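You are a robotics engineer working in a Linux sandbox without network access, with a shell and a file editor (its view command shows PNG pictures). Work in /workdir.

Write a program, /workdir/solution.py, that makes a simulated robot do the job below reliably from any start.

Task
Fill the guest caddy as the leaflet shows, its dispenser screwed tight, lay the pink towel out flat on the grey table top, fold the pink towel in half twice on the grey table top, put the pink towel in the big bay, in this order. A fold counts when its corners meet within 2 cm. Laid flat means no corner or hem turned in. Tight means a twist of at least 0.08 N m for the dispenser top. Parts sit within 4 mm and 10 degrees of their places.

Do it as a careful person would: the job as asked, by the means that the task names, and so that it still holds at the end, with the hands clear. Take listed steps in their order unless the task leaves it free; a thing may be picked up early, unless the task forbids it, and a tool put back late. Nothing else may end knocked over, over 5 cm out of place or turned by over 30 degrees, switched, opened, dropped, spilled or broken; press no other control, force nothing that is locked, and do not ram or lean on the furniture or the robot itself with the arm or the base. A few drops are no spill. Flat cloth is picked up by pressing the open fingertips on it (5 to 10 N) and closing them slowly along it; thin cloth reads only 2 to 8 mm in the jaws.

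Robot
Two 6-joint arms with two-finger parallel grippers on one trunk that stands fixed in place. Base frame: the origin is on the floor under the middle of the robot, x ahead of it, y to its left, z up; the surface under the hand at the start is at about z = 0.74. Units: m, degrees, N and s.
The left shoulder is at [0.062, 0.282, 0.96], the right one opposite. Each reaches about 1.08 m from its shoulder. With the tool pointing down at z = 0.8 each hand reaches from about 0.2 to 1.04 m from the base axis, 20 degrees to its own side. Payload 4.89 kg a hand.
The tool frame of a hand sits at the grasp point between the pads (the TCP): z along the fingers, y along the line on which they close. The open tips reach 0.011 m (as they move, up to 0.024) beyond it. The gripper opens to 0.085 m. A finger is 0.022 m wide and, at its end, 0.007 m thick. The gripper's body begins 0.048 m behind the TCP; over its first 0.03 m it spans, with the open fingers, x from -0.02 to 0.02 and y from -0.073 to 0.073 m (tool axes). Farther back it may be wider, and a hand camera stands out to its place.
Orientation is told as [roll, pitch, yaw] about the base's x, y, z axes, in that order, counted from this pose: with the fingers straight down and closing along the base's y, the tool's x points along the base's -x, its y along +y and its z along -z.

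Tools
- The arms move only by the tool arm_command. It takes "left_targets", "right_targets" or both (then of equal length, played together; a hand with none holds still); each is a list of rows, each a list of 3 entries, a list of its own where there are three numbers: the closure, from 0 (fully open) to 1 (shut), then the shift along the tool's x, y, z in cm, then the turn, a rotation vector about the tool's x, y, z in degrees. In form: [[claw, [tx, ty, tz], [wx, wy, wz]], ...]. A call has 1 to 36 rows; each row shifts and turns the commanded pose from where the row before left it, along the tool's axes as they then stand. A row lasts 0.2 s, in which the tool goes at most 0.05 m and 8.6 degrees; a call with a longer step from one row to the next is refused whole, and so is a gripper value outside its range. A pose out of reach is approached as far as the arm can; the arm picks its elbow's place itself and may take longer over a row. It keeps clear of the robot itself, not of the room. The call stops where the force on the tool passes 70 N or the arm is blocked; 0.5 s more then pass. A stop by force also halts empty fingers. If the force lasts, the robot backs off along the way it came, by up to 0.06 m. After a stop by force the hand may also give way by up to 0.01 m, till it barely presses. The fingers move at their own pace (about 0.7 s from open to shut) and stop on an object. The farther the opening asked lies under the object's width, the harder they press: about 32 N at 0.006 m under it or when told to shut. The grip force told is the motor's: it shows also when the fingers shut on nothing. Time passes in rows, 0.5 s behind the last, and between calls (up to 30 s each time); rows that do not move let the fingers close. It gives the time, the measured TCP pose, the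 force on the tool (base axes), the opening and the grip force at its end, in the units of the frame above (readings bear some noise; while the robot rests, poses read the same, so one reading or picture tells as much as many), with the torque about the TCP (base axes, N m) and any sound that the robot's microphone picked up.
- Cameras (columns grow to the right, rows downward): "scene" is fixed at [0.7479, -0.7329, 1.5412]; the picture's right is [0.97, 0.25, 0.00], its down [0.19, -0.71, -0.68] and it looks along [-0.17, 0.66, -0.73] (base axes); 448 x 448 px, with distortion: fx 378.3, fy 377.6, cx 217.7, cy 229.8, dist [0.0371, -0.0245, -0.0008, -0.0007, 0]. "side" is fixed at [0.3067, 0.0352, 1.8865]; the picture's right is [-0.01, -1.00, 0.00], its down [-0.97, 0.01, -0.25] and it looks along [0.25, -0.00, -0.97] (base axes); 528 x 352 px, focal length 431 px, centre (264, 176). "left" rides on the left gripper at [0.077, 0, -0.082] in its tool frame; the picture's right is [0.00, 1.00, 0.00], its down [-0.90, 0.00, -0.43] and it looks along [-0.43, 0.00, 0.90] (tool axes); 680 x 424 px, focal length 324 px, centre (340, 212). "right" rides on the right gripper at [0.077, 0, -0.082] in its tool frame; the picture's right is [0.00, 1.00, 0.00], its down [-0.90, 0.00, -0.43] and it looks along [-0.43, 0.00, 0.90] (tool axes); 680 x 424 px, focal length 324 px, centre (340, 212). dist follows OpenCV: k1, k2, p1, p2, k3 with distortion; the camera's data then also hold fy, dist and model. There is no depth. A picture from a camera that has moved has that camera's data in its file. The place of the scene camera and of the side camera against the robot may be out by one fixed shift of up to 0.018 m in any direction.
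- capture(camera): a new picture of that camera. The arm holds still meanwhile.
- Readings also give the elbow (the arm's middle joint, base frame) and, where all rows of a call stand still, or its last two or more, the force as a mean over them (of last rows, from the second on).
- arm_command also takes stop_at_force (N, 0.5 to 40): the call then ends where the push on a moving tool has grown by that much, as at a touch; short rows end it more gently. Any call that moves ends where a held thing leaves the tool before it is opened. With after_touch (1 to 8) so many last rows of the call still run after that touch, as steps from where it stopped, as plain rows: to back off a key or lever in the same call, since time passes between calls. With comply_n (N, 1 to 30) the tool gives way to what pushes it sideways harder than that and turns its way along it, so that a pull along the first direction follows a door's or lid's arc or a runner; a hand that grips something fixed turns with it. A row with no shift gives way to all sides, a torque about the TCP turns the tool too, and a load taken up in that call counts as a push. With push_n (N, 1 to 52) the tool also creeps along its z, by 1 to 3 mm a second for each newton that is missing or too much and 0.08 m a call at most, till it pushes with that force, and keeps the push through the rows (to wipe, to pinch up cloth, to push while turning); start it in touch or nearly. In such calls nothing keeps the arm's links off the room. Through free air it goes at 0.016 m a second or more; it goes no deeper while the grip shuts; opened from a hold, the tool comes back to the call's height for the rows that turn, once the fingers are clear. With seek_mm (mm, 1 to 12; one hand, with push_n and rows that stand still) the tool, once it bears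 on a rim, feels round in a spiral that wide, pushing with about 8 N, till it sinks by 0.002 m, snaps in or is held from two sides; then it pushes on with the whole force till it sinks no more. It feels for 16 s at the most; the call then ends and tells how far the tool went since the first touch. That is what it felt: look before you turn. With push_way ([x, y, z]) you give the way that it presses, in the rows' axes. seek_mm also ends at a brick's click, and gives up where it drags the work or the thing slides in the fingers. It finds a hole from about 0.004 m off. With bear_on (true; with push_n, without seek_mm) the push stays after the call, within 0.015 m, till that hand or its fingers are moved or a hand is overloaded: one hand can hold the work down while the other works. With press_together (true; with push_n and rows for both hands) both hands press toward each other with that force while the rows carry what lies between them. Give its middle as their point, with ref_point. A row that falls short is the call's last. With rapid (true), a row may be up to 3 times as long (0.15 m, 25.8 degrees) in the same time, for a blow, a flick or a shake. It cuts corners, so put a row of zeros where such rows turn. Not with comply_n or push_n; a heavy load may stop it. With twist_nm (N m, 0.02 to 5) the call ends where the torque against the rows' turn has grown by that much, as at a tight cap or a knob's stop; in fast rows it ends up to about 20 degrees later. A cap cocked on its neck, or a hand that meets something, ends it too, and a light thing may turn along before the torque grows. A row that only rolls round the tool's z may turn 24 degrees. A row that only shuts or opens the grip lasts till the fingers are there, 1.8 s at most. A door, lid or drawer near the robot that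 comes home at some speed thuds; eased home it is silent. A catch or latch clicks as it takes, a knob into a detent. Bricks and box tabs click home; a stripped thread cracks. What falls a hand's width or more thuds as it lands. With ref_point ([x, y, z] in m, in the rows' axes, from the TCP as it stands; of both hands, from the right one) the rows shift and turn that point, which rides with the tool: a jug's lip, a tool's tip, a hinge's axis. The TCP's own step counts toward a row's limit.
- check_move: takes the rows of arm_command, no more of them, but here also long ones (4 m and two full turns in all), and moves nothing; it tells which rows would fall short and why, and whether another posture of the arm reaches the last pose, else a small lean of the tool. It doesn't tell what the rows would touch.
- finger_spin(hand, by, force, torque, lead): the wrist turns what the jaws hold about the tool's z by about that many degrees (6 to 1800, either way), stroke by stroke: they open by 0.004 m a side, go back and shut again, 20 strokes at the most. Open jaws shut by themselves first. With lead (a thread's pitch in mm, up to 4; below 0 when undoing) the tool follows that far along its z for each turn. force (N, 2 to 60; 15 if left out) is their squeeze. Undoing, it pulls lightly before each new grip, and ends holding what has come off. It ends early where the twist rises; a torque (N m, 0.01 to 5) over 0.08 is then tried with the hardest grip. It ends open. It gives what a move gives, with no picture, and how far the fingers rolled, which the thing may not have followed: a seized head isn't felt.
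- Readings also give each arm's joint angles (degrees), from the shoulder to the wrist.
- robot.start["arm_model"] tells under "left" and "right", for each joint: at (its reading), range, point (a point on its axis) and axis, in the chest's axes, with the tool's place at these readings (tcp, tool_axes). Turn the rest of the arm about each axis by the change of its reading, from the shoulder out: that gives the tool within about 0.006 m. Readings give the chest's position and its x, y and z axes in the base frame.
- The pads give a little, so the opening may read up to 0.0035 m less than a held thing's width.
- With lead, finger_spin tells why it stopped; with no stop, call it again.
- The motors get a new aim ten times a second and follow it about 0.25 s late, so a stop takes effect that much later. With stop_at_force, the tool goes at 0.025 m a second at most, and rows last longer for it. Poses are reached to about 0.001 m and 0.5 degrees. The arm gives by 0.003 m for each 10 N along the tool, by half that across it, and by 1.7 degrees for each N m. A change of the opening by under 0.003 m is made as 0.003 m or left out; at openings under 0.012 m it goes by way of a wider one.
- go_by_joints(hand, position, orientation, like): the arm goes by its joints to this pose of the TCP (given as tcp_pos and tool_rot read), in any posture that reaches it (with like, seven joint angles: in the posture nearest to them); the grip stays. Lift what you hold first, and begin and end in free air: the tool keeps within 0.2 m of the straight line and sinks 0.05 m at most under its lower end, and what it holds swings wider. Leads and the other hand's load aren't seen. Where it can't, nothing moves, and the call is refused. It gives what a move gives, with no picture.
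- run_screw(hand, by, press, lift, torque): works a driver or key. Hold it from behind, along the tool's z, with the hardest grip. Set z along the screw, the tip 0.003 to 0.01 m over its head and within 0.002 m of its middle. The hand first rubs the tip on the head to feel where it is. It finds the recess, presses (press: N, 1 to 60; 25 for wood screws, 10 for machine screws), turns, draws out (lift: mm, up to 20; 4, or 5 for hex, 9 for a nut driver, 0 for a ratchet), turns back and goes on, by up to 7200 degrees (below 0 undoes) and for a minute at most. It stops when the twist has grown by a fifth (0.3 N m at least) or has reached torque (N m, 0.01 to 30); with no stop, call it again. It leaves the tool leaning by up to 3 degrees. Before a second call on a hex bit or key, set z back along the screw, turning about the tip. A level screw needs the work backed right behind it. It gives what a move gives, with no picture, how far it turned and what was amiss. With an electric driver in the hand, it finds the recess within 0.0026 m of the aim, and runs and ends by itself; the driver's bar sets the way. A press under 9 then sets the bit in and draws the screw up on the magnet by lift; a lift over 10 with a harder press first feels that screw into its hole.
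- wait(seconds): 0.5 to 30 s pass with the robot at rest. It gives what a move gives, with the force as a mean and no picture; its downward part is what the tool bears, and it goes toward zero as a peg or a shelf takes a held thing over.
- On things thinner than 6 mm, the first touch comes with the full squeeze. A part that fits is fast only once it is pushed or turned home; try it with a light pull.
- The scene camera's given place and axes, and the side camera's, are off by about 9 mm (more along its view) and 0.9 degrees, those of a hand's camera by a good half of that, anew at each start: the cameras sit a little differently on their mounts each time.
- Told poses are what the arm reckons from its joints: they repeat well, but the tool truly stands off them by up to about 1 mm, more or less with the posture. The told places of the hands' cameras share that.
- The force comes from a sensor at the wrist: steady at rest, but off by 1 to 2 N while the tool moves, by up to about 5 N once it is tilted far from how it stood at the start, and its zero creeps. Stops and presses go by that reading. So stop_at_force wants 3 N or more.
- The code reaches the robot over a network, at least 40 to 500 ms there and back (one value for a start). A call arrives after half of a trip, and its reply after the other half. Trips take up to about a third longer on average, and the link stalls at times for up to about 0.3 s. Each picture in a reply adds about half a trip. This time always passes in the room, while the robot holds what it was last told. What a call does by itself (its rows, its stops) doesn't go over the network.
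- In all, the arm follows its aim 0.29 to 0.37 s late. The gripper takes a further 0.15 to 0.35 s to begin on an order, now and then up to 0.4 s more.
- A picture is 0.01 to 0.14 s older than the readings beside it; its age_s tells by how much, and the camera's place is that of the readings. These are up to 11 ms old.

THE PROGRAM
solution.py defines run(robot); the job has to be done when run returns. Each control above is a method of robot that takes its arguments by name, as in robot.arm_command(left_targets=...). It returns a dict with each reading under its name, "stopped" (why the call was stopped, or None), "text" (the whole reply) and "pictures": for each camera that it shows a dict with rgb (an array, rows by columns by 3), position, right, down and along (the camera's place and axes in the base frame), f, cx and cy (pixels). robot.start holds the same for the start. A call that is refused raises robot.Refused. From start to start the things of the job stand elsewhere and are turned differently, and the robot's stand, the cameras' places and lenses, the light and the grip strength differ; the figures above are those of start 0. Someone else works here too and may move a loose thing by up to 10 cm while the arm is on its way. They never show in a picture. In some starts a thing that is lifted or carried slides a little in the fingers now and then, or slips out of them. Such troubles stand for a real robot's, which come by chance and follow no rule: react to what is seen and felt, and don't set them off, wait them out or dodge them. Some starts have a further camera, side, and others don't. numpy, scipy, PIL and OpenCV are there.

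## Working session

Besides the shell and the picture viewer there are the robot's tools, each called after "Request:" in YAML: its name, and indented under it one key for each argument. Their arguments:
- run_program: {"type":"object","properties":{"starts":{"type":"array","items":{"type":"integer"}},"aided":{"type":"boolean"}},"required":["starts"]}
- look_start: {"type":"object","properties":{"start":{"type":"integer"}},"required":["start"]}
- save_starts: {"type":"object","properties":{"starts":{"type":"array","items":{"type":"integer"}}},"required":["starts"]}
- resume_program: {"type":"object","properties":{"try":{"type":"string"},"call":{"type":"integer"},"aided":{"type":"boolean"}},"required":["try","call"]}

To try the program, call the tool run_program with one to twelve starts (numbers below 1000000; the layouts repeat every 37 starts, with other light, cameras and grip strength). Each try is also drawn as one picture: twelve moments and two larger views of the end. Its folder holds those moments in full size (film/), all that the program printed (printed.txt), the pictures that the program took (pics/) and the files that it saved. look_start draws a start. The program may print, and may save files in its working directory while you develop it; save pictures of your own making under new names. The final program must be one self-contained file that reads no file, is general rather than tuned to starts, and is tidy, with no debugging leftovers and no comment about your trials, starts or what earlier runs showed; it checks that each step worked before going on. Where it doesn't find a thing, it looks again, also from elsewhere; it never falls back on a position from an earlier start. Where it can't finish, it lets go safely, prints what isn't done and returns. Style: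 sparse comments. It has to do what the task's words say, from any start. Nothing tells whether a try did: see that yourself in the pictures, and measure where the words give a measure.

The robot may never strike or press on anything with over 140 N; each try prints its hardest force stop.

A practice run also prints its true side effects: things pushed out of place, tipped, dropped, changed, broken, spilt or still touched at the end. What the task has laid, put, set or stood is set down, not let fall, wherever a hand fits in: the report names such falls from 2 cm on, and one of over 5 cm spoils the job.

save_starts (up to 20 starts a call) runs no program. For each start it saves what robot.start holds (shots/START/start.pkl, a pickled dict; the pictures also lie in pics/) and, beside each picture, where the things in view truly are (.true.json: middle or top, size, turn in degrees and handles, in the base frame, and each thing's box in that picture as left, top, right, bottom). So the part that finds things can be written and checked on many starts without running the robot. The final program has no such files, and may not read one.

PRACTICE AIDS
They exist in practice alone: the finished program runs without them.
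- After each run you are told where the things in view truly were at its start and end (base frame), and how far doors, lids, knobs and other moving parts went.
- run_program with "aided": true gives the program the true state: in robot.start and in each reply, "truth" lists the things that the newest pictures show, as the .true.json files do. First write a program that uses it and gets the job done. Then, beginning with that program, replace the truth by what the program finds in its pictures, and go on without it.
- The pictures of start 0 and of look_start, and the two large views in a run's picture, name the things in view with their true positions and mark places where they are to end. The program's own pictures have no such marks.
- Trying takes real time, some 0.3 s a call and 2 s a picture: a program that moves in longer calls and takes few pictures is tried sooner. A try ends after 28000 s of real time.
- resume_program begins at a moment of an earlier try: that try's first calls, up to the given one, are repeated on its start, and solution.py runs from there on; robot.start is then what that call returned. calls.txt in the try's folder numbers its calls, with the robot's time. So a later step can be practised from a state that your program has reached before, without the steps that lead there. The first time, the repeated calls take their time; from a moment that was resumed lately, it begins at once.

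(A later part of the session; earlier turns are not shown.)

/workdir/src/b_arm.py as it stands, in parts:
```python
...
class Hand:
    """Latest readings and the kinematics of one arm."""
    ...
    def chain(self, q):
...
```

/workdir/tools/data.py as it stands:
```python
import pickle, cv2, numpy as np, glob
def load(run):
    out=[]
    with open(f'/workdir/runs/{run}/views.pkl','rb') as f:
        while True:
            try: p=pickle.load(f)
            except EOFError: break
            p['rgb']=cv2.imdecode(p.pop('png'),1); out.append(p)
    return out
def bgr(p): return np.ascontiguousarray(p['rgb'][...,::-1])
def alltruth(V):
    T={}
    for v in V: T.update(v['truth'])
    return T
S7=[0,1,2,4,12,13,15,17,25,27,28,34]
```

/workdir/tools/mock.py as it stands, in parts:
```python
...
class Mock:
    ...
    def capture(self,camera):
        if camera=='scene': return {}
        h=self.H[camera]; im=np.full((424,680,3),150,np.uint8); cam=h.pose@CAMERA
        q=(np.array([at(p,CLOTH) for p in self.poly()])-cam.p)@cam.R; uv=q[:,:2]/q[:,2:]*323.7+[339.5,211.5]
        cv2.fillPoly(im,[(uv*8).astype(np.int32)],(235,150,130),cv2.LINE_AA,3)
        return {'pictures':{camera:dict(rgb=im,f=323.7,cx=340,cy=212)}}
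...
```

```bash
cd /workdir; for s in 0 5 9 12 14 15 16 17 21 33; do echo "== $s $(head -1 runs/028_start$s/log.txt | cut -c1-30)"; awk '/plan pump left/{f=1} /regrip/{if(f){exit}} f' runs/028_start$s/log.txt | grep -E "plan|lower|seek|in hand|FAILED|shut|refit pump" | cut -c1-125 | head -${N:-14}; done
```

```text
== 0    0 0 {'collar': 'seek', 'fas
 106 plan pump left 4.538 w 0.032 0.048 yaw 90 lean 48 goal tilt 0
 110 refit pump 2 0.622 err [ 4.6 -1.2 -4.9] tilt 103/103
 110 plan pump left 4.678 w 0.032 0.048 yaw 90 lean 48 goal tilt 0
 112 refit pump 3 0.679 err [10.5 -1.3 -5.1] tilt 103/103
 112 plan pump left 4.329 w 0.032 0.048 yaw 91 lean 48 goal tilt 0
 115 refit pump 3 0.627 err [10.2 -1.5 -5.3] tilt 103/103
 120 shut l [0.467,0.191,0.776] yaw 90 F [-1.6,0.9,0.4] gap 31.7 
 126 in hand pump 0.727 [-0.315,0.114,0.17] [0.1,-1.2,-0.1] err [10.  -6.5 -0.1] tilt 1/0
 132 lower l off [-0.4 -0.3  0.9] yaw 14 F [-0.9,0.6,-2.8] gap 31.7 stopped in row 23 (left hand): the force on the tool chan
 137 refit pump 1 0.600 err [ 1.8  1.6 -0.9] tilt 2/0
== 5    0 5 {'collar': 'drop', 'fas
 110 plan pump left 3.470 w 0.032 0.048 yaw 90 lean 48 goal tilt 0
 115 refit pump 2 0.709 err [ 0.3 -1.   0.7] tilt 104/103
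 115 plan pump left 3.614 w 0.032 0.048 yaw 89 lean 48 goal tilt 0
 117 refit pump 3 0.732 err [ 0.6 -1.5 -3. ] tilt 103/103
 123 shut l [0.511,0.24,0.776] yaw 88 F [0.4,0.8,-0.1] gap 32.0 
 128 in hand pump 0.683 [0.099,0.306,0.175] [-0.1,-0.8,0.1] err [ 3.7  0.6 -0.4] tilt 1/0
 134 lower l off [-1.1 -1.1  0.5] yaw 30 F [0.1,0.1,1.7] gap 32.0 stopped in row 24 (left hand): the force on the tool change
 140 refit pump 1 0.551 err [ 6.4  0.8 -1.2] tilt 3/0
== 9    0 9 {'collar': 'seek', 'fas
 106 plan pump left 5.932 w 0.032 0.048 yaw 90 lean 48 goal tilt 0
 110 refit pump 2 0.646 err [ 0.9 -1.6 -1.6] tilt 103/103
 113 shut l [0.358,0.23,0.809] yaw 88 F [1.7,0.1,-1.8] gap 0.0 
 113 FAILED pump the grip missed
 121 refit pump 1 0.725 err [ 8.2 -2.7 -5.8] tilt 103/103
 121 plan pump left 5.746 w 0.032 0.048 yaw 90 lean 48 goal tilt 0
 125 refit pump 2 0.669 err [ 9.7 -2.6 -5.5] tilt 103/103
 128 shut l [0.357,0.231,0.81] yaw 88 F [1.5,0.3,-1.6] gap 0.0 
 128 FAILED pump the grip missed
 141 refit pump 1 0.746 err [ 9.  -2.6 -5.8] tilt 103/103
 141 plan pump left 9.469 w 0.032 0.048 yaw 91 lean 48 goal tilt 0
 146 refit pump 2 0.698 err [ 7.8 -2.5 -5.6] tilt 103/103
 151 shut l [0.367,0.192,0.774] yaw 92 F [0.5,0.9,-1.5] gap 31.5 
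 157 in hand pump 0.720 [-0.51,0.038,0.151] [-0.0,-1.0,0.0] err [ 7.3 -8.  -0.1] tilt 1/1
== 12    0 12 {'collar': 'peck', 'fa
 114 plan pump left 4.540 w 0.032 0.048 yaw 90 lean 48 goal tilt 0
 119 refit pump 2 0.560 err [ 0.2 -0.2  2.7] tilt 107/103
 123 shut l [0.355,0.279,0.806] yaw 86 F [-0.8,-0.1,-1.0] gap 0.0 
 123 FAILED pump the grip missed
 131 refit pump 1 0.717 err [ 8.6 -1.1 -5.8] tilt 103/103
 131 plan pump left 4.128 w 0.032 0.048 yaw 89 lean 48 goal tilt 0
 136 refit pump 2 0.588 err [ 4.  -0.9  0.3] tilt 107/103
 142 shut l [0.37,0.241,0.778] yaw 92 F [0.8,-0.7,-0.9] gap 31.4 
 148 in hand pump 0.531 [0.218,0.188,0.696] [-0.1,-0.5,0.1] err [ 3.  -5.7 -1.6] tilt 0/4
 151 lower l off [-0.2 -0.5 65.5] yaw 45 F [-0.8,2.3,0.2] gap 31.4 stopped in row 9 (left hand): the force on the tool change
 151 FAILED pump it does not go into its place
 160 lower l off [0.8 0.7 0.2] yaw 92 F [-0.2,-0.5,0.9] gap 31.4 stopped in row 13 (left hand): the force on the tool changed
 174 refit pump 1 0.720 err [11.1 -1.  -5.1] tilt 103/103
 174 plan pump left 5.000 w 0.032 0.048 yaw 89 lean 48 goal tilt 0
== 14    0 14 {'collar': 'drop', 'fa
 123 plan pump left 6.438 w 0.032 0.048 yaw 91 lean 49 goal tilt 0
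 128 refit pump 2 0.615 err [-0.8  1.   3.5] tilt 105/103
 134 shut l [0.367,0.192,0.779] yaw 90 F [2.7,0.0,1.0] gap 32.1 
 140 in hand pump 0.492 [-0.121,0.154,0.562] [-0.1,-0.0,0.1] err [-3.3 -1.4  0. ] tilt 0/2
 146 lower l off [0.5 0.2 7.1] yaw 30 F [1.0,-2.9,-1.7] gap 32.1 stopped in row 21 (left hand): the force on the tool changed
 152 refit pump 1 0.293 err [-1.   0.3 -4.6] tilt 2/13
== 15    0 15 {'collar': 'seek', 'fa
 130 plan pump left 3.993 w 0.032 0.048 yaw 89 lean 48 goal tilt 0
 134 refit pump 2 0.583 err [ 2.6 -1.8 -4.4] tilt 103/103
 134 plan pump left 3.732 w 0.032 0.048 yaw 88 lean 48 goal tilt 0
 137 refit pump 3 0.735 err [ 2.5 -1.9 -2.8] tilt 101/103
 143 shut l [0.563,0.241,0.779] yaw 88 F [-1.7,3.1,0.7] gap 31.5 
 148 in hand pump 0.644 [0.483,0.349,0.477] [-0.1,0.2,0.1] err [ 3.1 -3.6 -1.6] tilt 1/2
 154 lower l off [ 0.2 -0.4  5.4] yaw 15 F [0.3,1.6,-1.0] gap 31.5 stopped in row 22 (left hand): the force on the tool chang
 159 seek l off [-2.6 -0.7 -0.2] yaw 15 F [1.1,1.9,6.4] gap 31.5 stopped in row 1 (left hand): it sank and bears again, or is
 165 refit pump 1 0.598 err [ 0.3  0.8 -0.8] tilt 0/0
== 16    0 16 {'collar': 'peck', 'fa
 115 plan pump left 4.518 w 0.032 0.048 yaw 89 lean 48 goal tilt 0
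 120 refit pump 2 0.688 err [ 2.2 -0.2 -2.4] tilt 103/103
 127 shut l [0.41,0.196,0.776] yaw 85 F [3.2,-0.8,1.9] gap 31.5 
 133 in hand pump 0.732 [-0.609,-0.432,0.109] [0.1,-1.2,-0.2] err [2.  3.6 1.2] tilt 1/1
 139 lower l off [-1.2 -0.5  1.8] yaw 62 F [-1.6,-1.5,1.3] gap 31.5 stopped in row 25 (left hand): the force on the tool chan
 146 refit pump 1 0.639 err [ 2.3 -0.9 -0.8] tilt 1/0
== 17    0 17 {'collar': 'drop', 'fa
 147 plan pump left 4.859 w 0.032 0.048 yaw 91 lean 48 goal tilt 0
 152 refit pump 2 0.706 err [0.7 0.6 1.5] tilt 103/103
 157 shut l [0.468,0.19,0.776] yaw 92 F [-1.1,2.2,-0.9] gap 31.9 
 163 in hand pump 0.684 [-0.48,-0.477,0.07] [0.2,-0.9,-0.3] err [-0.7 -0.1  0.7] tilt 1/0
 168 lower l off [-0.2  0.5  6.2] yaw 15 F [0.2,-5.4,-1.3] gap 31.5 stopped in row 21 (left hand): the force on the tool chan
 174 refit pump 1 0.680 err [ 1.2  0.4 -0.5] tilt 1/0
== 21    0 21 {'collar': 'seek', 'fa
 126 plan pump left 4.412 w 0.032 0.048 yaw 90 lean 48 goal tilt 0
 132 refit pump 2 0.718 err [ 0.9 -1.1 -1.8] tilt 103/103
 139 shut l [0.457,0.19,0.775] yaw 85 F [-1.5,2.3,-1.0] gap 31.5 
 145 in hand pump 0.755 [-0.981,-0.071,-0.031] [-0.1,0.3,0.1] err [ 2.5 -0.  -1.3] tilt 1/3
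 152 lower l off [ 1.1 -0.   0.6] yaw 15 F [0.5,0.6,1.5] gap 31.5 stopped in row 25 (left hand): the force on the tool change
 158 refit pump 1 0.621 err [-0.1 -0.3 -0.7] tilt 1/0
== 33    0 33 {'collar': 'drop', 'fa
 108 plan pump left 5.185 w 0.032 0.048 yaw 89 lean 48 goal tilt 0
 113 refit pump 2 0.672 err [ 2.7 -1.8 -3.7] tilt 103/103
 113 plan pump left 5.011 w 0.032 0.048 yaw 89 lean 48 goal tilt 0
 115 refit pump 3 0.691 err [ 7.3 -2.2 -5.5] tilt 103/103
 115 plan pump left 4.881 w 0.032 0.048 yaw 91 lean 48 goal tilt 0
 117 refit pump 3 0.702 err [ 1.5 -1.8 -2.7] tilt 103/103
 120 FAILED pump the fingers met something on the way down
 127 refit pump 1 0.703 err [ 9.8 -2.4 -5.7] tilt 103/103
 127 plan pump left 8.381 w 0.032 0.048 yaw 92 lean 48 goal tilt 0
 131 refit pump 2 0.702 err [ 6.3 -2.6 -5.2] tilt 103/103
 131 plan pump left 7.473 w 0.032 0.048 yaw 90 lean 48 goal tilt 0
 134 refit pump 3 0.690 err [10.1 -2.7 -5.3] tilt 103/103
 134 plan pump left 7.490 w 0.032 0.048 yaw 90 lean 48 goal tilt 0
 136 refit pump 3 0.717 err [10.2 -2.9 -5.3] tilt 103/103
```

```bash
cd /workdir; grep -E " down l" runs/028_start{9,12,33}/log.txt | cut -c1-330 | grep -v "off \[ *-*0\.[0-9] *-*0\.[0-9]* *-*0" | head; grep -n "" runs/028_start9/calls.txt | sed -n '/ 11[0-3]\./p' | cut -c1-400 | head; sed -n 1,5p runs/028_start9/calls.txt | cut -c1-300
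```

```text
runs/028_start9/log.txt: 112 down l off [-1.8 38.5 34. ] yaw 88 F [1.7,0.2,-1.8] gap 47.9 
runs/028_start9/log.txt: 127 down l off [-3.1 39.1 34.3] yaw 88 F [1.6,0.2,-1.6] gap 48.3 
runs/028_start12/log.txt:  68 down l off [ 0.1 -0.2  1.1] yaw 0 F [-0.3,-0.1,0.9] gap 66.6 
runs/028_start12/log.txt: 121 down l off [-4.7 37.8 28.9] yaw 86 F [-0.9,0.1,-1.1] gap 48.3 
runs/028_start12/log.txt: 182 down l off [13.8 33.7 29.8] yaw 92 F [1.0,-0.1,-1.9] gap 48.0 stopped in row 5 (left hand): the force on the tool changed by as much as was asked; the commanded pose now lies on the row's line, as far along as the tool got
runs/028_start12/log.txt: 242 down l off [-0.   1.  -0.3] yaw 91 F [0.8,-0.4,-1.1] gap 48.3 
runs/028_start12/log.txt: 279 down l off [-0.  -0.1 -0.5] yaw 85 F [-0.6,0.1,-0.7] gap 48.0 
runs/028_start12/log.txt: 321 down l off [-5.1 33.2 28.8] yaw 82 F [-0.5,-0.2,-1.1] gap 48.0 
runs/028_start12/log.txt: 346 down l off [1.3 3.1 2.8] yaw 89 F [0.7,-1.8,-0.9] gap 48.3 stopped in row 16 (left hand): the force on the tool changed by as much as was asked; the commanded pose now lies on the row's line, as far along as the tool go
runs/028_start33/log.txt:  63 down l off [0.  0.5 0.3] yaw -0 F [-0.1,1.0,0.1] gap 66.5 
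58:58 110.3 s arm_command
59:59 110.3 s capture
60:60 111.9 s arm_command
61:61 113.4 s arm_command
1 1.9 s arm_command
2 2.0 s capture
3 2.1 s capture
4 4.8 s arm_command
5 4.8 s capture
```

```bash
cd /workdir; awk '$1>=112 && $1<=370' runs/028_start12/log.txt | grep -E "plan|lower|seek|in hand|FAILED|shut|refit|down|caddy" | cut -c1-135 | head -90
```

```text
 114 caddy [-0.378,1.085] -0.228 0.848 263 err [ 0.7  0.8 -0.3] tilt 0/0
 114 refit pump 1 0.669 err [0.6 0.2 0.4] tilt 103/103
 114 plan pump left 4.540 w 0.032 0.048 yaw 90 lean 48 goal tilt 0
 119 refit pump 2 0.560 err [ 0.2 -0.2  2.7] tilt 107/103
 121 down l off [-4.7 37.8 28.9] yaw 86 F [-0.9,0.1,-1.1] gap 48.3 
 123 shut l [0.355,0.279,0.806] yaw 86 F [-0.8,-0.1,-1.0] gap 0.0 
 123 FAILED pump the grip missed
 131 caddy [0.121,0.104] -0.251 0.837 260 err [ 0.9  0.9 -0.4] tilt 0/0
 131 refit pump 1 0.717 err [ 8.6 -1.1 -5.8] tilt 103/103
 131 plan pump left 4.128 w 0.032 0.048 yaw 89 lean 48 goal tilt 0
 136 refit pump 2 0.588 err [ 4.  -0.9  0.3] tilt 107/103
 140 down l off [0.3 0.2 0.1] yaw 92 F [0.8,-0.4,-1.0] gap 48.0 
 142 shut l [0.37,0.241,0.778] yaw 92 F [0.8,-0.7,-0.9] gap 31.4 
 148 in hand pump 0.531 [0.218,0.188,0.696] [-0.1,-0.5,0.1] err [ 3.  -5.7 -1.6] tilt 0/4
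 148 caddy [0.0,0.0] -0.251 0.000 None err [ 0.9  0.9 -0.4] tilt 0/0
 148 refit bottle 1 0.532 err [-0.7  0.9  0.5] tilt 0/0
 151 lower l off [-0.2 -0.5 65.5] yaw 45 F [-0.8,2.3,0.2] gap 31.4 stopped in row 9 (left hand): the force on the tool changed by as mu
 151 FAILED pump it does not go into its place
 160 lower l off [0.8 0.7 0.2] yaw 92 F [-0.2,-0.5,0.9] gap 31.4 stopped in row 13 (left hand): the force on the tool changed by as muc
 172 find caddy [-1.038,-1.008,0.0] -0.134 0.839 err [-0.2 -0.1 -0.4] tilt 0/0
 174 caddy [0.815,0.991] -0.258 0.811 261 err [ 0.6  0.9 -0.4] tilt 0/0
 174 refit pump 1 0.720 err [11.1 -1.  -5.1] tilt 103/103
 174 plan pump left 5.000 w 0.032 0.048 yaw 89 lean 48 goal tilt 0
 180 refit pump 2 0.672 err [ 7.2 -0.8 -2. ] tilt 104/103
 182 down l off [13.8 33.7 29.8] yaw 92 F [1.0,-0.1,-1.9] gap 48.0 stopped in row 5 (left hand): the force on the tool changed by as mu
 182 FAILED pump the fingers met something on the way down
 188 caddy [0.076,-0.375] -0.280 0.825 263 err [ 0.7  0.5 -0.4] tilt 0/0
 188 refit pump 1 0.715 err [ 8.3 -1.4 -5.8] tilt 103/103
 188 plan pump left 7.647 w 0.032 0.048 yaw 87 lean 48 goal tilt 0
 193 refit pump 2 0.642 err [ 6.5 -1.3  0. ] tilt 108/103
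 197 down l off [-0.1  0.3 -0.2] yaw 86 F [-0.5,0.0,-0.6] gap 48.0 
 199 shut l [0.362,0.243,0.778] yaw 86 F [-0.2,0.1,-0.6] gap 31.7 
 205 in hand pump 0.529 [0.158,0.351,0.412] [-0.2,-0.1,0.3] err [ 6.  -4.1 -1.6] tilt 0/5
 205 caddy [0.0,0.0] -0.280 0.000 None err [ 0.7  0.5 -0.4] tilt 0/0
 205 refit bottle 1 0.557 err [-0.8  0.7  0.5] tilt 0/0
 208 lower l off [-0.2  0.4 65.9] yaw 45 F [-0.1,0.2,1.2] gap 31.7 stopped in row 9 (left hand): the force on the tool changed by as mu
 208 FAILED pump it does not go into its place
 218 lower l off [-0.3 -0.4  0. ] yaw 86 F [0.2,-0.8,-0.4] gap 31.7 stopped in row 13 (left hand): the force on the tool changed by as 
 229 find caddy [-1.062,-0.713,0.0] -0.167 0.838 err [-0.4 -0.2 -0.3] tilt 0/0
 232 caddy [0.915,0.825] -0.187 0.830 258 err [ 0.6  0.6 -0.3] tilt 0/0
 232 refit pump 1 0.706 err [10.5 -1.5 -5.4] tilt 103/103
 232 plan pump left 13.345 w 0.032 0.048 yaw 88 lean 48 goal tilt 0
 237 refit pump 2 0.662 err [ 5.9 -1.5 -0.4] tilt 107/103
 242 down l off [-0.   1.  -0.3] yaw 91 F [0.8,-0.4,-1.1] gap 48.3 
 244 shut l [0.368,0.243,0.778] yaw 91 F [0.9,-0.4,-0.6] gap 31.4 
 250 in hand pump 0.464 [0.569,0.234,0.553] [-0.1,-0.3,0.1] err [ 5.7 -6.7 -2.1] tilt 0/6
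 250 caddy [0.0,0.0] -0.187 0.000 None err [ 0.6  0.6 -0.3] tilt 0/0
 250 refit bottle 1 0.538 err [-1.5  0.3  0.6] tilt 0/0
 253 lower l off [ 0.2 -0.5 65.4] yaw 60 F [0.8,1.6,0.4] gap 31.4 stopped in row 9 (left hand): the force on the tool changed by as muc
 253 FAILED pump it does not go into its place
 262 lower l off [0.7 0.  0.3] yaw 91 F [0.0,-0.8,0.6] gap 31.4 stopped in row 13 (left hand): the force on the tool changed by as much
 270 caddy [0.126,0.258] -0.240 0.812 263 err [ 0.7  0.9 -0.4] tilt 0/0
 270 refit pump 1 0.729 err [ 8.9 -1.9 -5.9] tilt 103/103
 270 plan pump left 13.209 w 0.032 0.048 yaw 86 lean 48 goal tilt 0
 275 refit pump 2 0.592 err [ 7.2 -1.7 -0.2] tilt 107/103
 279 down l off [-0.  -0.1 -0.5] yaw 85 F [-0.6,0.1,-0.7] gap 48.0 
 282 shut l [0.363,0.243,0.778] yaw 85 F [-0.7,0.1,-0.8] gap 32.0 
 288 in hand pump 0.513 [0.195,0.239,0.438] [-0.1,-0.5,0.2] err [ 5.8 -4.6 -1.3] tilt 1/4
 288 caddy [0.0,0.0] -0.240 0.000 None err [ 0.7  0.9 -0.4] tilt 0/0
 288 refit bottle 1 0.560 err [-0.4  1.3  0.6] tilt 0/0
 291 lower l off [-0.3  0.4 66.2] yaw 45 F [-0.6,1.3,0.6] gap 32.0 stopped in row 9 (left hand): the force on the tool changed by as mu
 291 FAILED pump it does not go into its place
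 300 lower l off [ 0.1 -0.1  0. ] yaw 85 F [0.5,-0.8,-0.4] gap 32.0 stopped in row 13 (left hand): the force on the tool changed by as 
 311 find caddy [-1.066,-1.053,0.0] -0.119 0.834 err [-0.4 -0.2 -0.4] tilt 0/0
 314 caddy [0.622,0.866] -0.295 0.803 261 err [ 0.2  0.7 -0.4] tilt 0/0
 314 refit pump 1 0.705 err [ 9.4 -1.8 -5.8] tilt 103/103
 314 plan pump left 17.628 w 0.032 0.048 yaw 83 lean 49 goal tilt 0
 319 refit pump 2 0.662 err [ 9.  -1.9 -5.4] tilt 103/103
 321 down l off [-5.1 33.2 28.8] yaw 82 F [-0.5,-0.2,-1.1] gap 48.0 
 323 shut l [0.354,0.275,0.804] yaw 82 F [-0.5,-0.2,-1.0] gap 0.0 
 323 FAILED pump the grip missed
 331 caddy [0.36,0.086] -0.294 0.803 259 err [ 0.6  0.8 -0.4] tilt 0/0
 331 refit pump 1 0.696 err [ 8.5 -1.7 -5.7] tilt 103/103
 331 plan pump left 19.203 w 0.032 0.048 yaw 84 lean 48 goal tilt 0
 336 refit pump 2 0.692 err [ 9.8 -1.6 -0.6] tilt 106/103
 336 plan pump left 10.525 w 0.032 0.048 yaw 85 lean 49 goal tilt 0
 338 refit pump 3 0.728 err [ 3.9 -1.2 -5.1] tilt 103/103
 338 plan pump left 5.498 w 0.032 0.048 yaw 82 lean 49 goal tilt 0
 341 refit pump 3 0.739 err [ 0.4 -0.5 -2.5] tilt 103/103
 346 down l off [1.3 3.1 2.8] yaw 89 F [0.7,-1.8,-0.9] gap 48.3 stopped in row 16 (left hand): the force on the tool changed by as much
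 348 shut l [0.369,0.244,0.778] yaw 89 F [0.7,-1.1,-1.0] gap 31.7 
 354 in hand pump 0.513 [0.268,0.374,-0.003] [-0.1,-0.8,0.2] err [ 2.4  0.  -0.1] tilt 1/1
 354 caddy [0.0,0.0] -0.294 0.000 None err [ 0.6  0.8 -0.4] tilt 0/0
 354 refit bottle 1 0.596 err [-0.8  1.1  0.6] tilt 0/0
 360 lower l off [-0.3 -0.7  1.2] yaw 61 F [-0.7,2.2,0.4] gap 31.7 stopped in row 24 (left hand): the force on the tool changed by as m
 366 caddy [-0.137,-0.919] -0.188 0.817 186 err [ 0.5 -0.1 -0.4] tilt 0/0
 366 refit pump 1 0.561 err [ 2.   1.5 -0.7] tilt 1/0
```

```bash
cd /workdir; grep -v " pic " runs/028_start27/log.txt | sed -n 2,30p | cut -c1-330; echo; grep -v " pic " runs/028_start17/log.txt | grep -E "plan|lower|FAILED|shut|down|in hand|seated" | cut -c1-150 | head -70
```

```text
  10 survey [0.495,0.18,0.74] 0.021 0.871 [0.52,-0.453,0.74] 0.785 [0.766,-0.11,0.74] [[-3.9, -0.1, -0.4], [-0.3, 4.1, -1.5]]
  10 search lid 0.783 err [-0.2  0.3 -1.2] tilt 1/0
  10 search soap 0.820 err [-0.5  0.9  1.2] tilt 1/14
  10 search jar 0.732 err [ 0.1 -0.2  1.8] tilt 0/0
  10 search holder 0.684 err [ 1.  -0.2 -2. ] tilt 8/8
  10 search bottle 0.637 err [-0.4  0.3  0.4] tilt 88/86
  10 search pump 0.722 err [-1.4  0.   2. ] tilt 103/103
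  25 nudge l [0.494,0.245,0.766] yaw 90 F [-0.2,-3.8,1.2] gap 85.3 
  33 find caddy [-0.354,-0.762,-0.0] -0.164 0.884 err [-0.1 -0.6 -0.4] tilt 0/0
  36 refit bottle 1 0.552 err [ 1.3  0.8 -0.1] tilt 86/86
  36 plan bottle right 2.798 w 0.050 0.066 yaw -84 lean 38 goal tilt 0
  36 FAILED bottle the arm stopped on its way (stopped in row 14 (right hand): the arm was blocked (hand on something outside); the commanded pose is now the measured one)
  46 refit bottle 1 0.558 err [ 1.6  0.8 -0.5] tilt 85/86
  46 plan bottle right 2.792 w 0.050 0.066 yaw -84 lean 38 goal tilt 0
  46 FAILED bottle the arm stopped on its way (stopped in row 14 (right hand): the arm was blocked; the commanded pose is now the measured one)
  58 find caddy [-0.034,-0.096,-0.0] -0.150 0.870 err [-0.2 -0.7 -0.4] tilt 0/0
  61 refit bottle 1 0.584 err [ 1.7  0.8 -0.7] tilt 85/86
  61 plan bottle right 2.794 w 0.050 0.066 yaw -84 lean 38 goal tilt 0
  61 FAILED bottle the arm stopped on its way (stopped in row 14 (right hand): the arm was blocked (hand on something outside); the commanded pose is now the measured one)
  72 refit bottle 1 0.578 err [ 1.6  0.8 -0.7] tilt 84/86
  72 plan bottle right 2.784 w 0.050 0.066 yaw -84 lean 38 goal tilt 0
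  72 FAILED bottle the arm stopped on its way (stopped in row 14 (right hand): the arm was blocked (hand on something outside); the commanded pose is now the measured one)
  84 find caddy [-0.105,0.315,-0.0] -0.202 0.847 err [-0.3 -0.3 -0.4] tilt 0/0
  87 refit bottle 1 0.565 err [ 1.5  0.9 -0.8] tilt 84/86
  87 plan bottle right 2.789 w 0.050 0.066 yaw -84 lean 38 goal tilt 0
  87 FAILED bottle the arm stopped on its way (stopped in row 14 (right hand): the arm was blocked; the commanded pose is now the measured one)
  98 refit bottle 1 0.576 err [ 1.7  0.9 -0.7] tilt 84/86
  98 plan bottle right 2.783 w 0.050 0.066 yaw -84 lean 38 goal tilt 0
  98 FAILED bottle the arm stopped on its way (stopped in row 14 (right hand): the arm was blocked; the commanded pose is now the measured one)

  38 plan bottle right 2.561 w 0.050 0.066 yaw -4 lean 48 goal tilt 0
  43 down r off [36.3 -3.8 44. ] yaw -4 F [-0.7,-0.8,-0.8] gap 66.4 
  45 shut r [0.782,-0.424,0.82] yaw -4 F [-0.6,-0.9,-1.1] gap 0.0 
  45 FAILED bottle the grip missed
  50 plan bottle right 5.479 w 0.050 0.066 yaw -4 lean 48 goal tilt 0
  55 down r off [38.2 -2.9 48.4] yaw -4 F [-0.7,-0.5,-0.6] gap 65.9 
  57 shut r [0.783,-0.423,0.823] yaw -4 F [-0.9,-0.8,-0.8] gap 0.0 
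  57 FAILED bottle the grip missed
  70 plan bottle right 8.344 w 0.050 0.066 yaw -5 lean 38 goal tilt 0
  77 down r off [ 0.5 -0.2  0.7] yaw -4 F [-0.2,-1.0,-0.4] gap 66.4 
  79 shut r [0.745,-0.42,0.777] yaw -4 F [-0.3,-0.8,-0.4] gap 50.0 
  85 in hand bottle 0.634 [-0.637,0.106,-0.126] [-0.0,-0.8,0.1] err [-0.4 -0.2  0.3] tilt 1/2
  88 lower r off [ 0.2 -1.1  1.7] yaw 0 F [1.7,-0.4,2.5] gap 50.0 stopped in row 10 (right hand): the force on the tool changed by as much as was aske
  88 plan bottle left 0.728 w 0.050 0.066 yaw -90 lean 0 goal tilt 0
  99 down l off [ 0.2  0.  -0.4] yaw -90 F [0.3,-0.3,0.9] gap 66.4 
 101 shut l [0.494,0.152,0.809] yaw -90 F [0.3,-0.1,1.0] gap 50.0 
 106 in hand bottle 0.512 [-0.204,-0.183,0.178] [-0.1,0.3,-0.0] err [1.2 0.  0.2] tilt 0/0
 110 lower l off [ 0.3 -0.3  0.1] yaw 0 F [0.7,-0.3,-1.0] gap 50.0 stopped in row 12 (left hand): the force on the tool changed by as much as was aske
 114 seated? bottle [0.433,-0.691,0.125] 0.157 0.827 {'name': 'square dispenser bottle', 'centre': [0.59, 0.309, 0.791], 'size': [0.05, 0.05, 0.091], 
 120 plan pump right 5.501 w 0.032 0.048 yaw 24 lean 25 goal tilt 103
 128 down r off [ 0.1 -0.3  0.6] yaw 24 F [0.4,-0.6,0.2] gap 48.3 
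 130 shut r [0.684,-0.514,0.772] yaw 24 F [0.2,-0.6,0.2] gap 31.9 
 137 in hand pump 0.657 [-0.371,0.254,-0.249] [0.0,0.2,-0.1] err [ 0.1 -0.7  1.2] tilt 103/105
 140 lower r off [ 0.1 -0.7  3. ] yaw -87 F [1.0,-0.2,1.4] gap 31.9 stopped in row 9 (right hand): the force on the tool changed by as much as was ask
 147 plan pump left 4.859 w 0.032 0.048 yaw 91 lean 48 goal tilt 0
 155 down l off [ 0.2  0.1 -0. ] yaw 92 F [-0.9,2.2,-1.1] gap 48.3 
 157 shut l [0.468,0.19,0.776] yaw 92 F [-1.1,2.2,-0.9] gap 31.9 
 163 in hand pump 0.684 [-0.48,-0.477,0.07] [0.2,-0.9,-0.3] err [-0.7 -0.1  0.7] tilt 1/0
 168 lower l off [-0.2  0.5  6.2] yaw 15 F [0.2,-5.4,-1.3] gap 31.5 stopped in row 21 (left hand): the force on the tool changed by as much as was ask
 174 seated? pump [0.417,0.041,0.384] 0.984 0 {'name': 'dispenser top', 'centre': [0.591, 0.317, 0.823], 'size': [0.032, 0.048, 0.105], 'yaw': 170.0, 
 234 seated? pump [0.827,-0.45,0.235] 1.668 0 {'name': 'dispenser top', 'centre': [0.589, 0.317, 0.817], 'size': [0.032, 0.048, 0.105], 'yaw': 177.0, 
 236 plan jar right 0.165 w 0.054 0.070 yaw 30 lean 2 goal tilt 0
 243 down r off [ 0.3  0.2 -1.4] yaw 30 F [-0.1,-0.5,1.0] gap 70.3 
 245 shut r [0.5,-0.495,0.796] yaw 30 F [0.0,-0.6,1.1] gap 54.0 
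 251 in hand jar 0.719 [-0.066,0.093,-0.902] [0.0,-0.7,0.0] err [0.1 0.3 1.1] tilt 1/0
 254 lower r off [ 0.5 -0.6  1.8] yaw 30 F [-0.1,-0.9,1.6] gap 53.6 stopped in row 10 (right hand): the force on the tool changed by as much as was as
 254 plan jar left 0.008 w 0.054 0.070 yaw 0 lean 0 goal tilt 0
 265 down l off [0.1 0.3 1. ] yaw 1 F [0.8,0.2,0.0] gap 70.3 
 267 shut l [0.497,0.153,0.795] yaw 1 F [0.6,0.1,-0.0] gap 53.1 
 270 in hand jar 0.627 [-0.451,-0.22,-0.303] [-0.0,-0.5,-0.0] err [ 1.9 -0.1  0.7] tilt 1/0
 274 lower l off [-0.2  0.2  0.5] yaw -0 F [0.7,-0.3,-1.0] gap 53.1 stopped in row 12 (left hand): the force on the tool changed by as much as was ask
 278 seated? jar [0.214,-0.964,1.027] 0.583 0 {'name': 'round guest jar', 'centre': [0.509, 0.31, 0.776], 'size': [0.054, 0.054, 0.06], 'yaw': 90.0, '
 281 plan lid right 0.047 w 0.015 0.031 yaw 31 lean 0 goal tilt 0
 288 down r off [-0.3 -0.8 -0. ] yaw 32 F [0.2,-0.4,1.3] gap 30.4 
 289 shut r [0.505,-0.406,0.79] yaw 32 F [0.3,-0.4,1.2] gap 15.5 
 294 in hand lid 0.557 [-0.374,0.091,-0.333] [0.0,1.1,0.0] err [ 0.7 -0.1  0.4] tilt 1/1
 298 lower r off [ 0.3 -0.   0.1] yaw 30 F [0.6,-0.6,1.1] gap 15.5 stopped in row 11 (right hand): the force on the tool changed by as much as was ask
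 298 plan lid left 0.010 w 0.015 0.031 yaw 0 lean 0 goal tilt 0
 308 down l off [ 0.6 -0.2 -0.1] yaw 0 F [0.2,-0.2,-0.2] gap 30.0 
 310 shut l [0.497,0.154,0.787] yaw 0 F [0.2,0.2,-0.1] gap 15.5 
 313 in hand lid 0.626 [2.125,-0.087,-1.106] [-0.0,11.3,0.0] err [-1.4 -0.3  0.7] tilt 11/1
 317 lower l off [0.3 0.1 5.2] yaw -0 F [0.7,-0.3,0.6] gap 15.5 stopped in row 11 (left hand): the force on the tool changed by as much as was asked; 
 319 lower l off [0.1 0.3 5.9] yaw -1 F [0.0,-1.0,-0.3] gap 15.5 stopped in row 4 (left hand): the force on the tool changed by as much as was asked; 
 322 lower l off [ 0.4 -0.2  5.4] yaw -0 F [0.1,-1.0,0.6] gap 15.5 stopped in row 5 (left hand): the force on the tool changed by as much as was asked
 325 lower l off [0.4 0.1 5.1] yaw -0 F [1.1,-0.9,1.1] gap 15.5 stopped in row 5 (left hand): the force on the tool changed by as much as was asked; t
 327 lower l off [-0.1  0.5  5.7] yaw -1 F [0.6,-0.2,-0.1] gap 15.5 stopped in row 5 (left hand): the force on the tool changed by as much as was aske
 330 lower l off [-0.2  0.   5.1] yaw -0 F [-0.2,-0.3,0.8] gap 15.5 stopped in row 5 (left hand): the force on the tool changed by as much as was aske
 333 lower l off [-0.5 -0.   6.2] yaw -1 F [-0.1,-0.4,1.1] gap 15.5 stopped in row 5 (left hand): the force on the tool changed by as much as was aske
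 335 lower l off [-0.2  0.3  5.7] yaw -0 F [-0.1,-1.0,0.0] gap 15.5 stopped in row 5 (left hand): the force on the tool changed by as much as was aske
 338 lower l off [ 0.5 -0.3  5.2] yaw -1 F [0.4,-1.2,0.4] gap 15.5 stopped in row 5 (left hand): the force on the tool changed by as much as was asked
 341 lower l off [0.7 0.  4.1] yaw -0 F [0.7,-1.4,0.5] gap 15.5 stopped in row 6 (left hand): the force on the tool changed by as much as was asked; t
 343 lower l off [0.5 0.4 4.1] yaw -0 F [0.5,0.4,-0.2] gap 15.5 stopped in row 4 (left hand): the force on the tool changed by as much as was asked; t
 346 lower l off [0.4 0.8 4.4] yaw -1 F [0.2,0.0,0.1] gap 15.5 stopped in row 4 (left hand): the force on the tool changed by as much as was asked; th
 348 lower l off [ 0.2 -0.5  5.4] yaw -0 F [0.1,0.4,1.1] gap 15.5 stopped in row 4 (left hand): the force on the tool changed by as much as was asked;
 348 FAILED lid it does not go into its place
 355 lower l off [0.1 0.2 1.5] yaw 0 F [0.4,0.4,0.0] gap 15.5 stopped in row 12 (left hand): the force on the tool changed by as much as was asked; th
 361 plan lid left 0.095 w 0.015 0.031 yaw -29 lean 0 goal tilt 0
 368 down l off [-0.  -0.2 -0.4] yaw -30 F [1.3,0.0,-0.3] gap 30.9 
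 369 shut l [0.494,0.153,0.787] yaw -30 F [1.2,-0.0,-0.3] gap 15.5 
 373 in hand lid 0.584 [0.103,-0.279,-0.063] [-0.0,1.0,0.0] err [ 1.  -0.  -0.2] tilt 1/0
```

View /workdir/runs/028_start27/film.png

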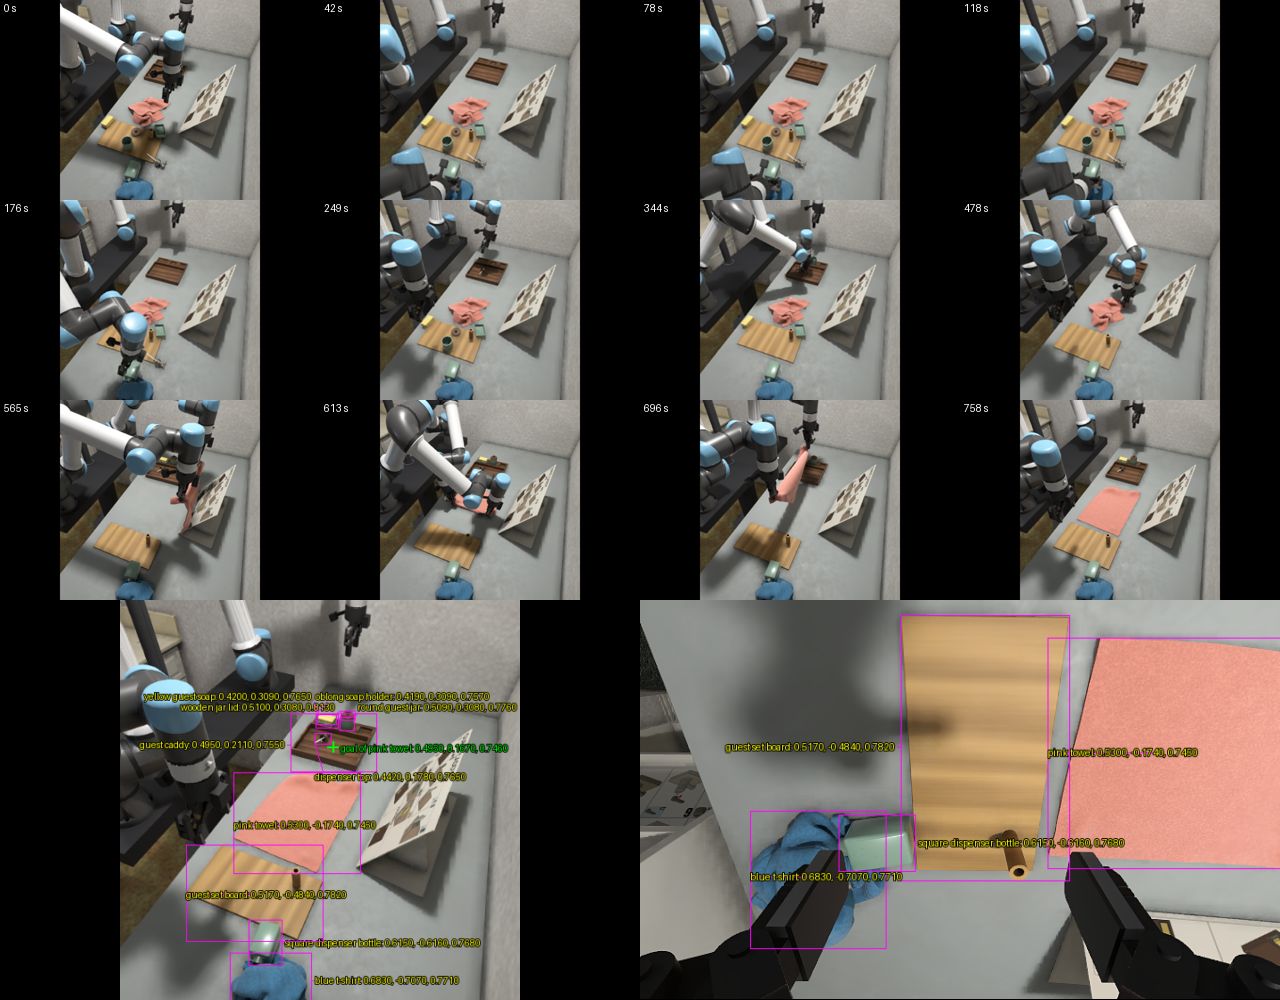

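```bash
cd /workdir; ls runs/028_start27/film runs/028_start27/pics | head -30; sed -n 14,26p runs/028_start27/calls.txt; python - <<'E'
import cv2,glob,numpy as np
a=cv2.imread(sorted(glob.glob('runs/028_start27/film/01*'))[0]); print(a.shape)
ims=[cv2.resize(a,None,fx=1.4,fy=1.4)]
for f in sorted(glob.glob('shots/27/pics/*.png')):
    print(f)
    b=cv2.imread(f)
    if 'side' in f or 'right' in f: ims.append(b)
H=max(i.shape[0] for i in ims)
cv2.imwrite('v/a.png',np.hstack([np.pad(i,((0,H-i.shape[0]),(0,0),(0,0))) for i in ims]))
E
```

```text
runs/028_start27/film:
00_0s.png
01_42s.png
02_78s.png
03_118s.png
04_176s.png
05_249s.png
06_344s.png
07_478s.png
08_565s.png
09_613s.png
10_696s.png
11_758s.png

runs/028_start27/pics:
000_left.json
000_left.png
000_right.json
000_right.png
000_scene.json
000_scene.png
000_side.json
000_side.png
002_left.json
002_left.png
003_right.json
003_right.png
006_left.json
006_left.png
007_right.json
14 22.9 s arm_command
15 25.3 s arm_command
16 26.6 s arm_command
17 30.1 s arm_command
18 30.2 s capture
19 32.7 s arm_command
20 32.8 s capture
21 35.9 s arm_command
22 36.0 s capture
23 40.9 s arm_command
24 42.0 s arm_command
25 45.9 s arm_command
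26 46.0 s capture
(400, 640, 3)
shots/27/pics/000_left.png
shots/27/pics/000_right.png
shots/27/pics/000_scene.png
shots/27/pics/000_side.png
```

View /workdir/v/a.png

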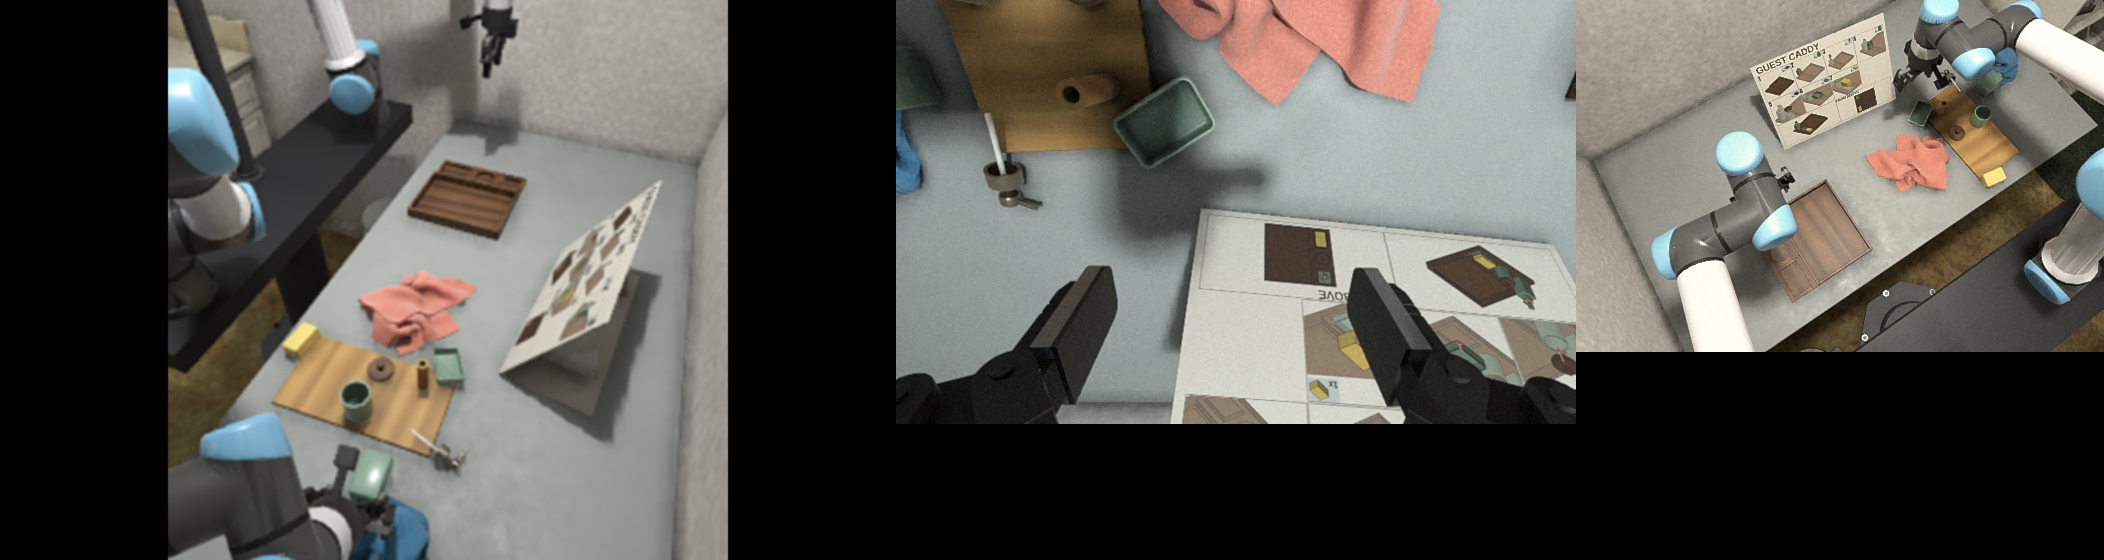

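```bash
cd /workdir; cp solution.py /tmp/sol_keep.py; cat > solution.py <<'E'
def run(robot):
    print(robot.start['text'][:1500])
    for c in ('scene','side','right','left'):
        try: robot.capture(camera=c)
        except Exception as e: print(e)
E
```

```text
(no output)
```

Request:
resume_program:
  try: "028_start27"
  call: 23

```text
start 27: the program ran to its end; ended at 42 s after 4 calls; force stops 0; side effects: kid tee is still touched; picture: runs/029_start27/film.png
truly, at the start (base frame, m): square dispenser bottle middle [0.615, -0.616, 0.768], turned -84.0 degrees; round guest jar middle [0.527, -0.498, 0.779], turned 93.0 degrees; wooden jar lid middle [0.528, -0.408, 0.763], turned 93.0 degrees; oblong soap holder middle [0.649, -0.349, 0.758], turned 30.0 degrees; yellow guest soap middle [0.344, -0.408, 0.761], turned -9.0 degrees; dispenser top middle [0.692, -0.511, 0.762], turned -54.0 degrees; pink towel middle [0.513, -0.234, 0.759], its own corners [[0.543, -0.357, 0.746], [0.634, -0.242, 0.743], [0.63, -0.112, 0.746], [0.504, -0.318, 0.795]], 33% lying open; grey table top top [0.695, -0.1, 0.74], turned -90.0 degrees; big bay top [0.495, 0.136, 0.746], turned -90.0 degrees; caddy leaflet middle [0.864, -0.122, 0.873], turned -96.0 degrees; guest caddy middle [0.495, 0.18, 0.755], turned -90.0 degrees; guest set board middle [0.52, -0.453, 0.782], turned -87.0 degrees
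truly, at the end (base frame, m): square dispenser bottle middle [0.615, -0.616, 0.768], turned -84.0 degrees; round guest jar middle [0.527, -0.498, 0.779], turned 93.0 degrees; wooden jar lid middle [0.528, -0.408, 0.763], turned 93.0 degrees; oblong soap holder middle [0.649, -0.349, 0.758], turned 30.0 degrees; yellow guest soap middle [0.344, -0.408, 0.761], turned -9.0 degrees; dispenser top middle [0.692, -0.511, 0.762], turned -54.0 degrees; pink towel middle [0.513, -0.234, 0.759], its own corners [[0.543, -0.357, 0.746], [0.634, -0.242, 0.743], [0.63, -0.112, 0.746], [0.504, -0.318, 0.795]], 33% lying open; grey table top top [0.695, -0.1, 0.74], turned -90.0 degrees; big bay top [0.495, 0.167, 0.746], turned -90.0 degrees; blue t-shirt middle [0.683, -0.707, 0.771], its own corners (two of the hem, then the upper outer ends) [[0.604, -0.711, 0.741], [0.676, -0.702, 0.741], [0.732, -0.804, 0.741], [0.628, -0.637, 0.741]], the middle of its top edge [0.767, -0.728, 0.745], 20% lying open; guest set board middle [0.52, -0.453, 0.782], turned -87.0 degrees; guest caddy middle [0.495, 0.211, 0.755], turned -90.0 degrees
time_s: 40.9
left_tcp_pos: [0.4651, 0.431, 1.0209]
left_tool_rot: [0.3, 0.1, -0.1]
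left_ft_force: [0.8, -0.6, -0.3]
left_torque: [0.09, 0.1, 0.02]
left_finger_gap: 0.0853
left_finger_force: 0.1
left_joint angles: [-20.7, -12.6, 0.0, 119.2, 106.5, 90.3, -20.7]
left_elbow: [-0.0241, 0.3809, 1.3749]
right_tcp_pos: [0.6252, -0.6538, 0.8316]
right_tool_rot: [-1.0, 36.5, -79.6]
right_ft_force: [-0.2, -0.6, 0.1]
right_torque: [0.09, -0.06, -0.05]
right_finger_gap: 0.0663
right_finger_force: 0.0
right_joint angles: [-43.1, 39.9, 0.0, 82.1, 90.6, 70.2, 30.5]
right_elbow: [0.2641, -0.6021, 1.286]
right joints allow a turn about the tool's z of: [140.0, -200.0]
the right wrist leant on something, up to 35 N
chest position: [0.0, -0.0002, 0.9599]
chest axes: [[1.0, -0.0001, 0.0], [0.0001, 1.0, 0.0001], [0.0, -0.0001, 1.0]]
hardest press of base, trunk or arm so far: 34 N
stops so far: 1
stopped in row 14 (right hand): the arm was blocked (hand on something outside); the commanded pose is now the measured one
```

```bash
cd /workdir; cp /tmp/sol_keep.py solution.py; python - <<'E'
import cv2,glob,numpy as np
fs=sorted(glob.glob('runs/029_start27/pics/*.png')); print(fs)
ims=[cv2.imread(f) for f in fs[-4:-1]]
ims=[cv2.resize(i,None,fx=1.3,fy=1.3) if k<2 else i for k,i in enumerate(ims)]
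H=max(i.shape[0] for i in ims)
cv2.imwrite('v/a.png',np.hstack([np.pad(i,((0,H-i.shape[0]),(0,0),(0,0))) for i in ims]))
E
cat > tools/t4.py <<'E'
from dev import *
import pickle
st=pickle.load(open('runs/028_start27/start.pkl','rb')); h=Hand('right',st)
q=np.array([-43.1, 39.9, 0.0, 82.1, 90.6, 70.2, 30.5])[h.used]
p,R,pts,ax=h.chain(q); print(p); print(pts.round(3)); print(ax.round(2))
E
cd tools; python t4.py
```

```text
['runs/029_start27/pics/030_scene.png', 'runs/029_start27/pics/031_side.png', 'runs/029_start27/pics/032_right.png', 'runs/029_start27/pics/033_left.png']
[ 0.62512887 -0.65323852  0.8317308 ]
[[ 0.06  -0.42   0.96 ]
 [ 0.154 -0.319  0.96 ]
 [ 0.264 -0.601  1.286]
 [ 0.507 -0.828  1.078]
 [ 0.593 -0.736  1.078]
 [ 0.643 -0.736  0.946]]
[[ 0.    0.    1.  ]
 [ 0.68  0.73  0.  ]
 [ 0.68  0.73 -0.  ]
 [-0.68 -0.73  0.  ]
 [-0.62  0.58  0.52]
 [-0.13  0.58 -0.8 ]]
```

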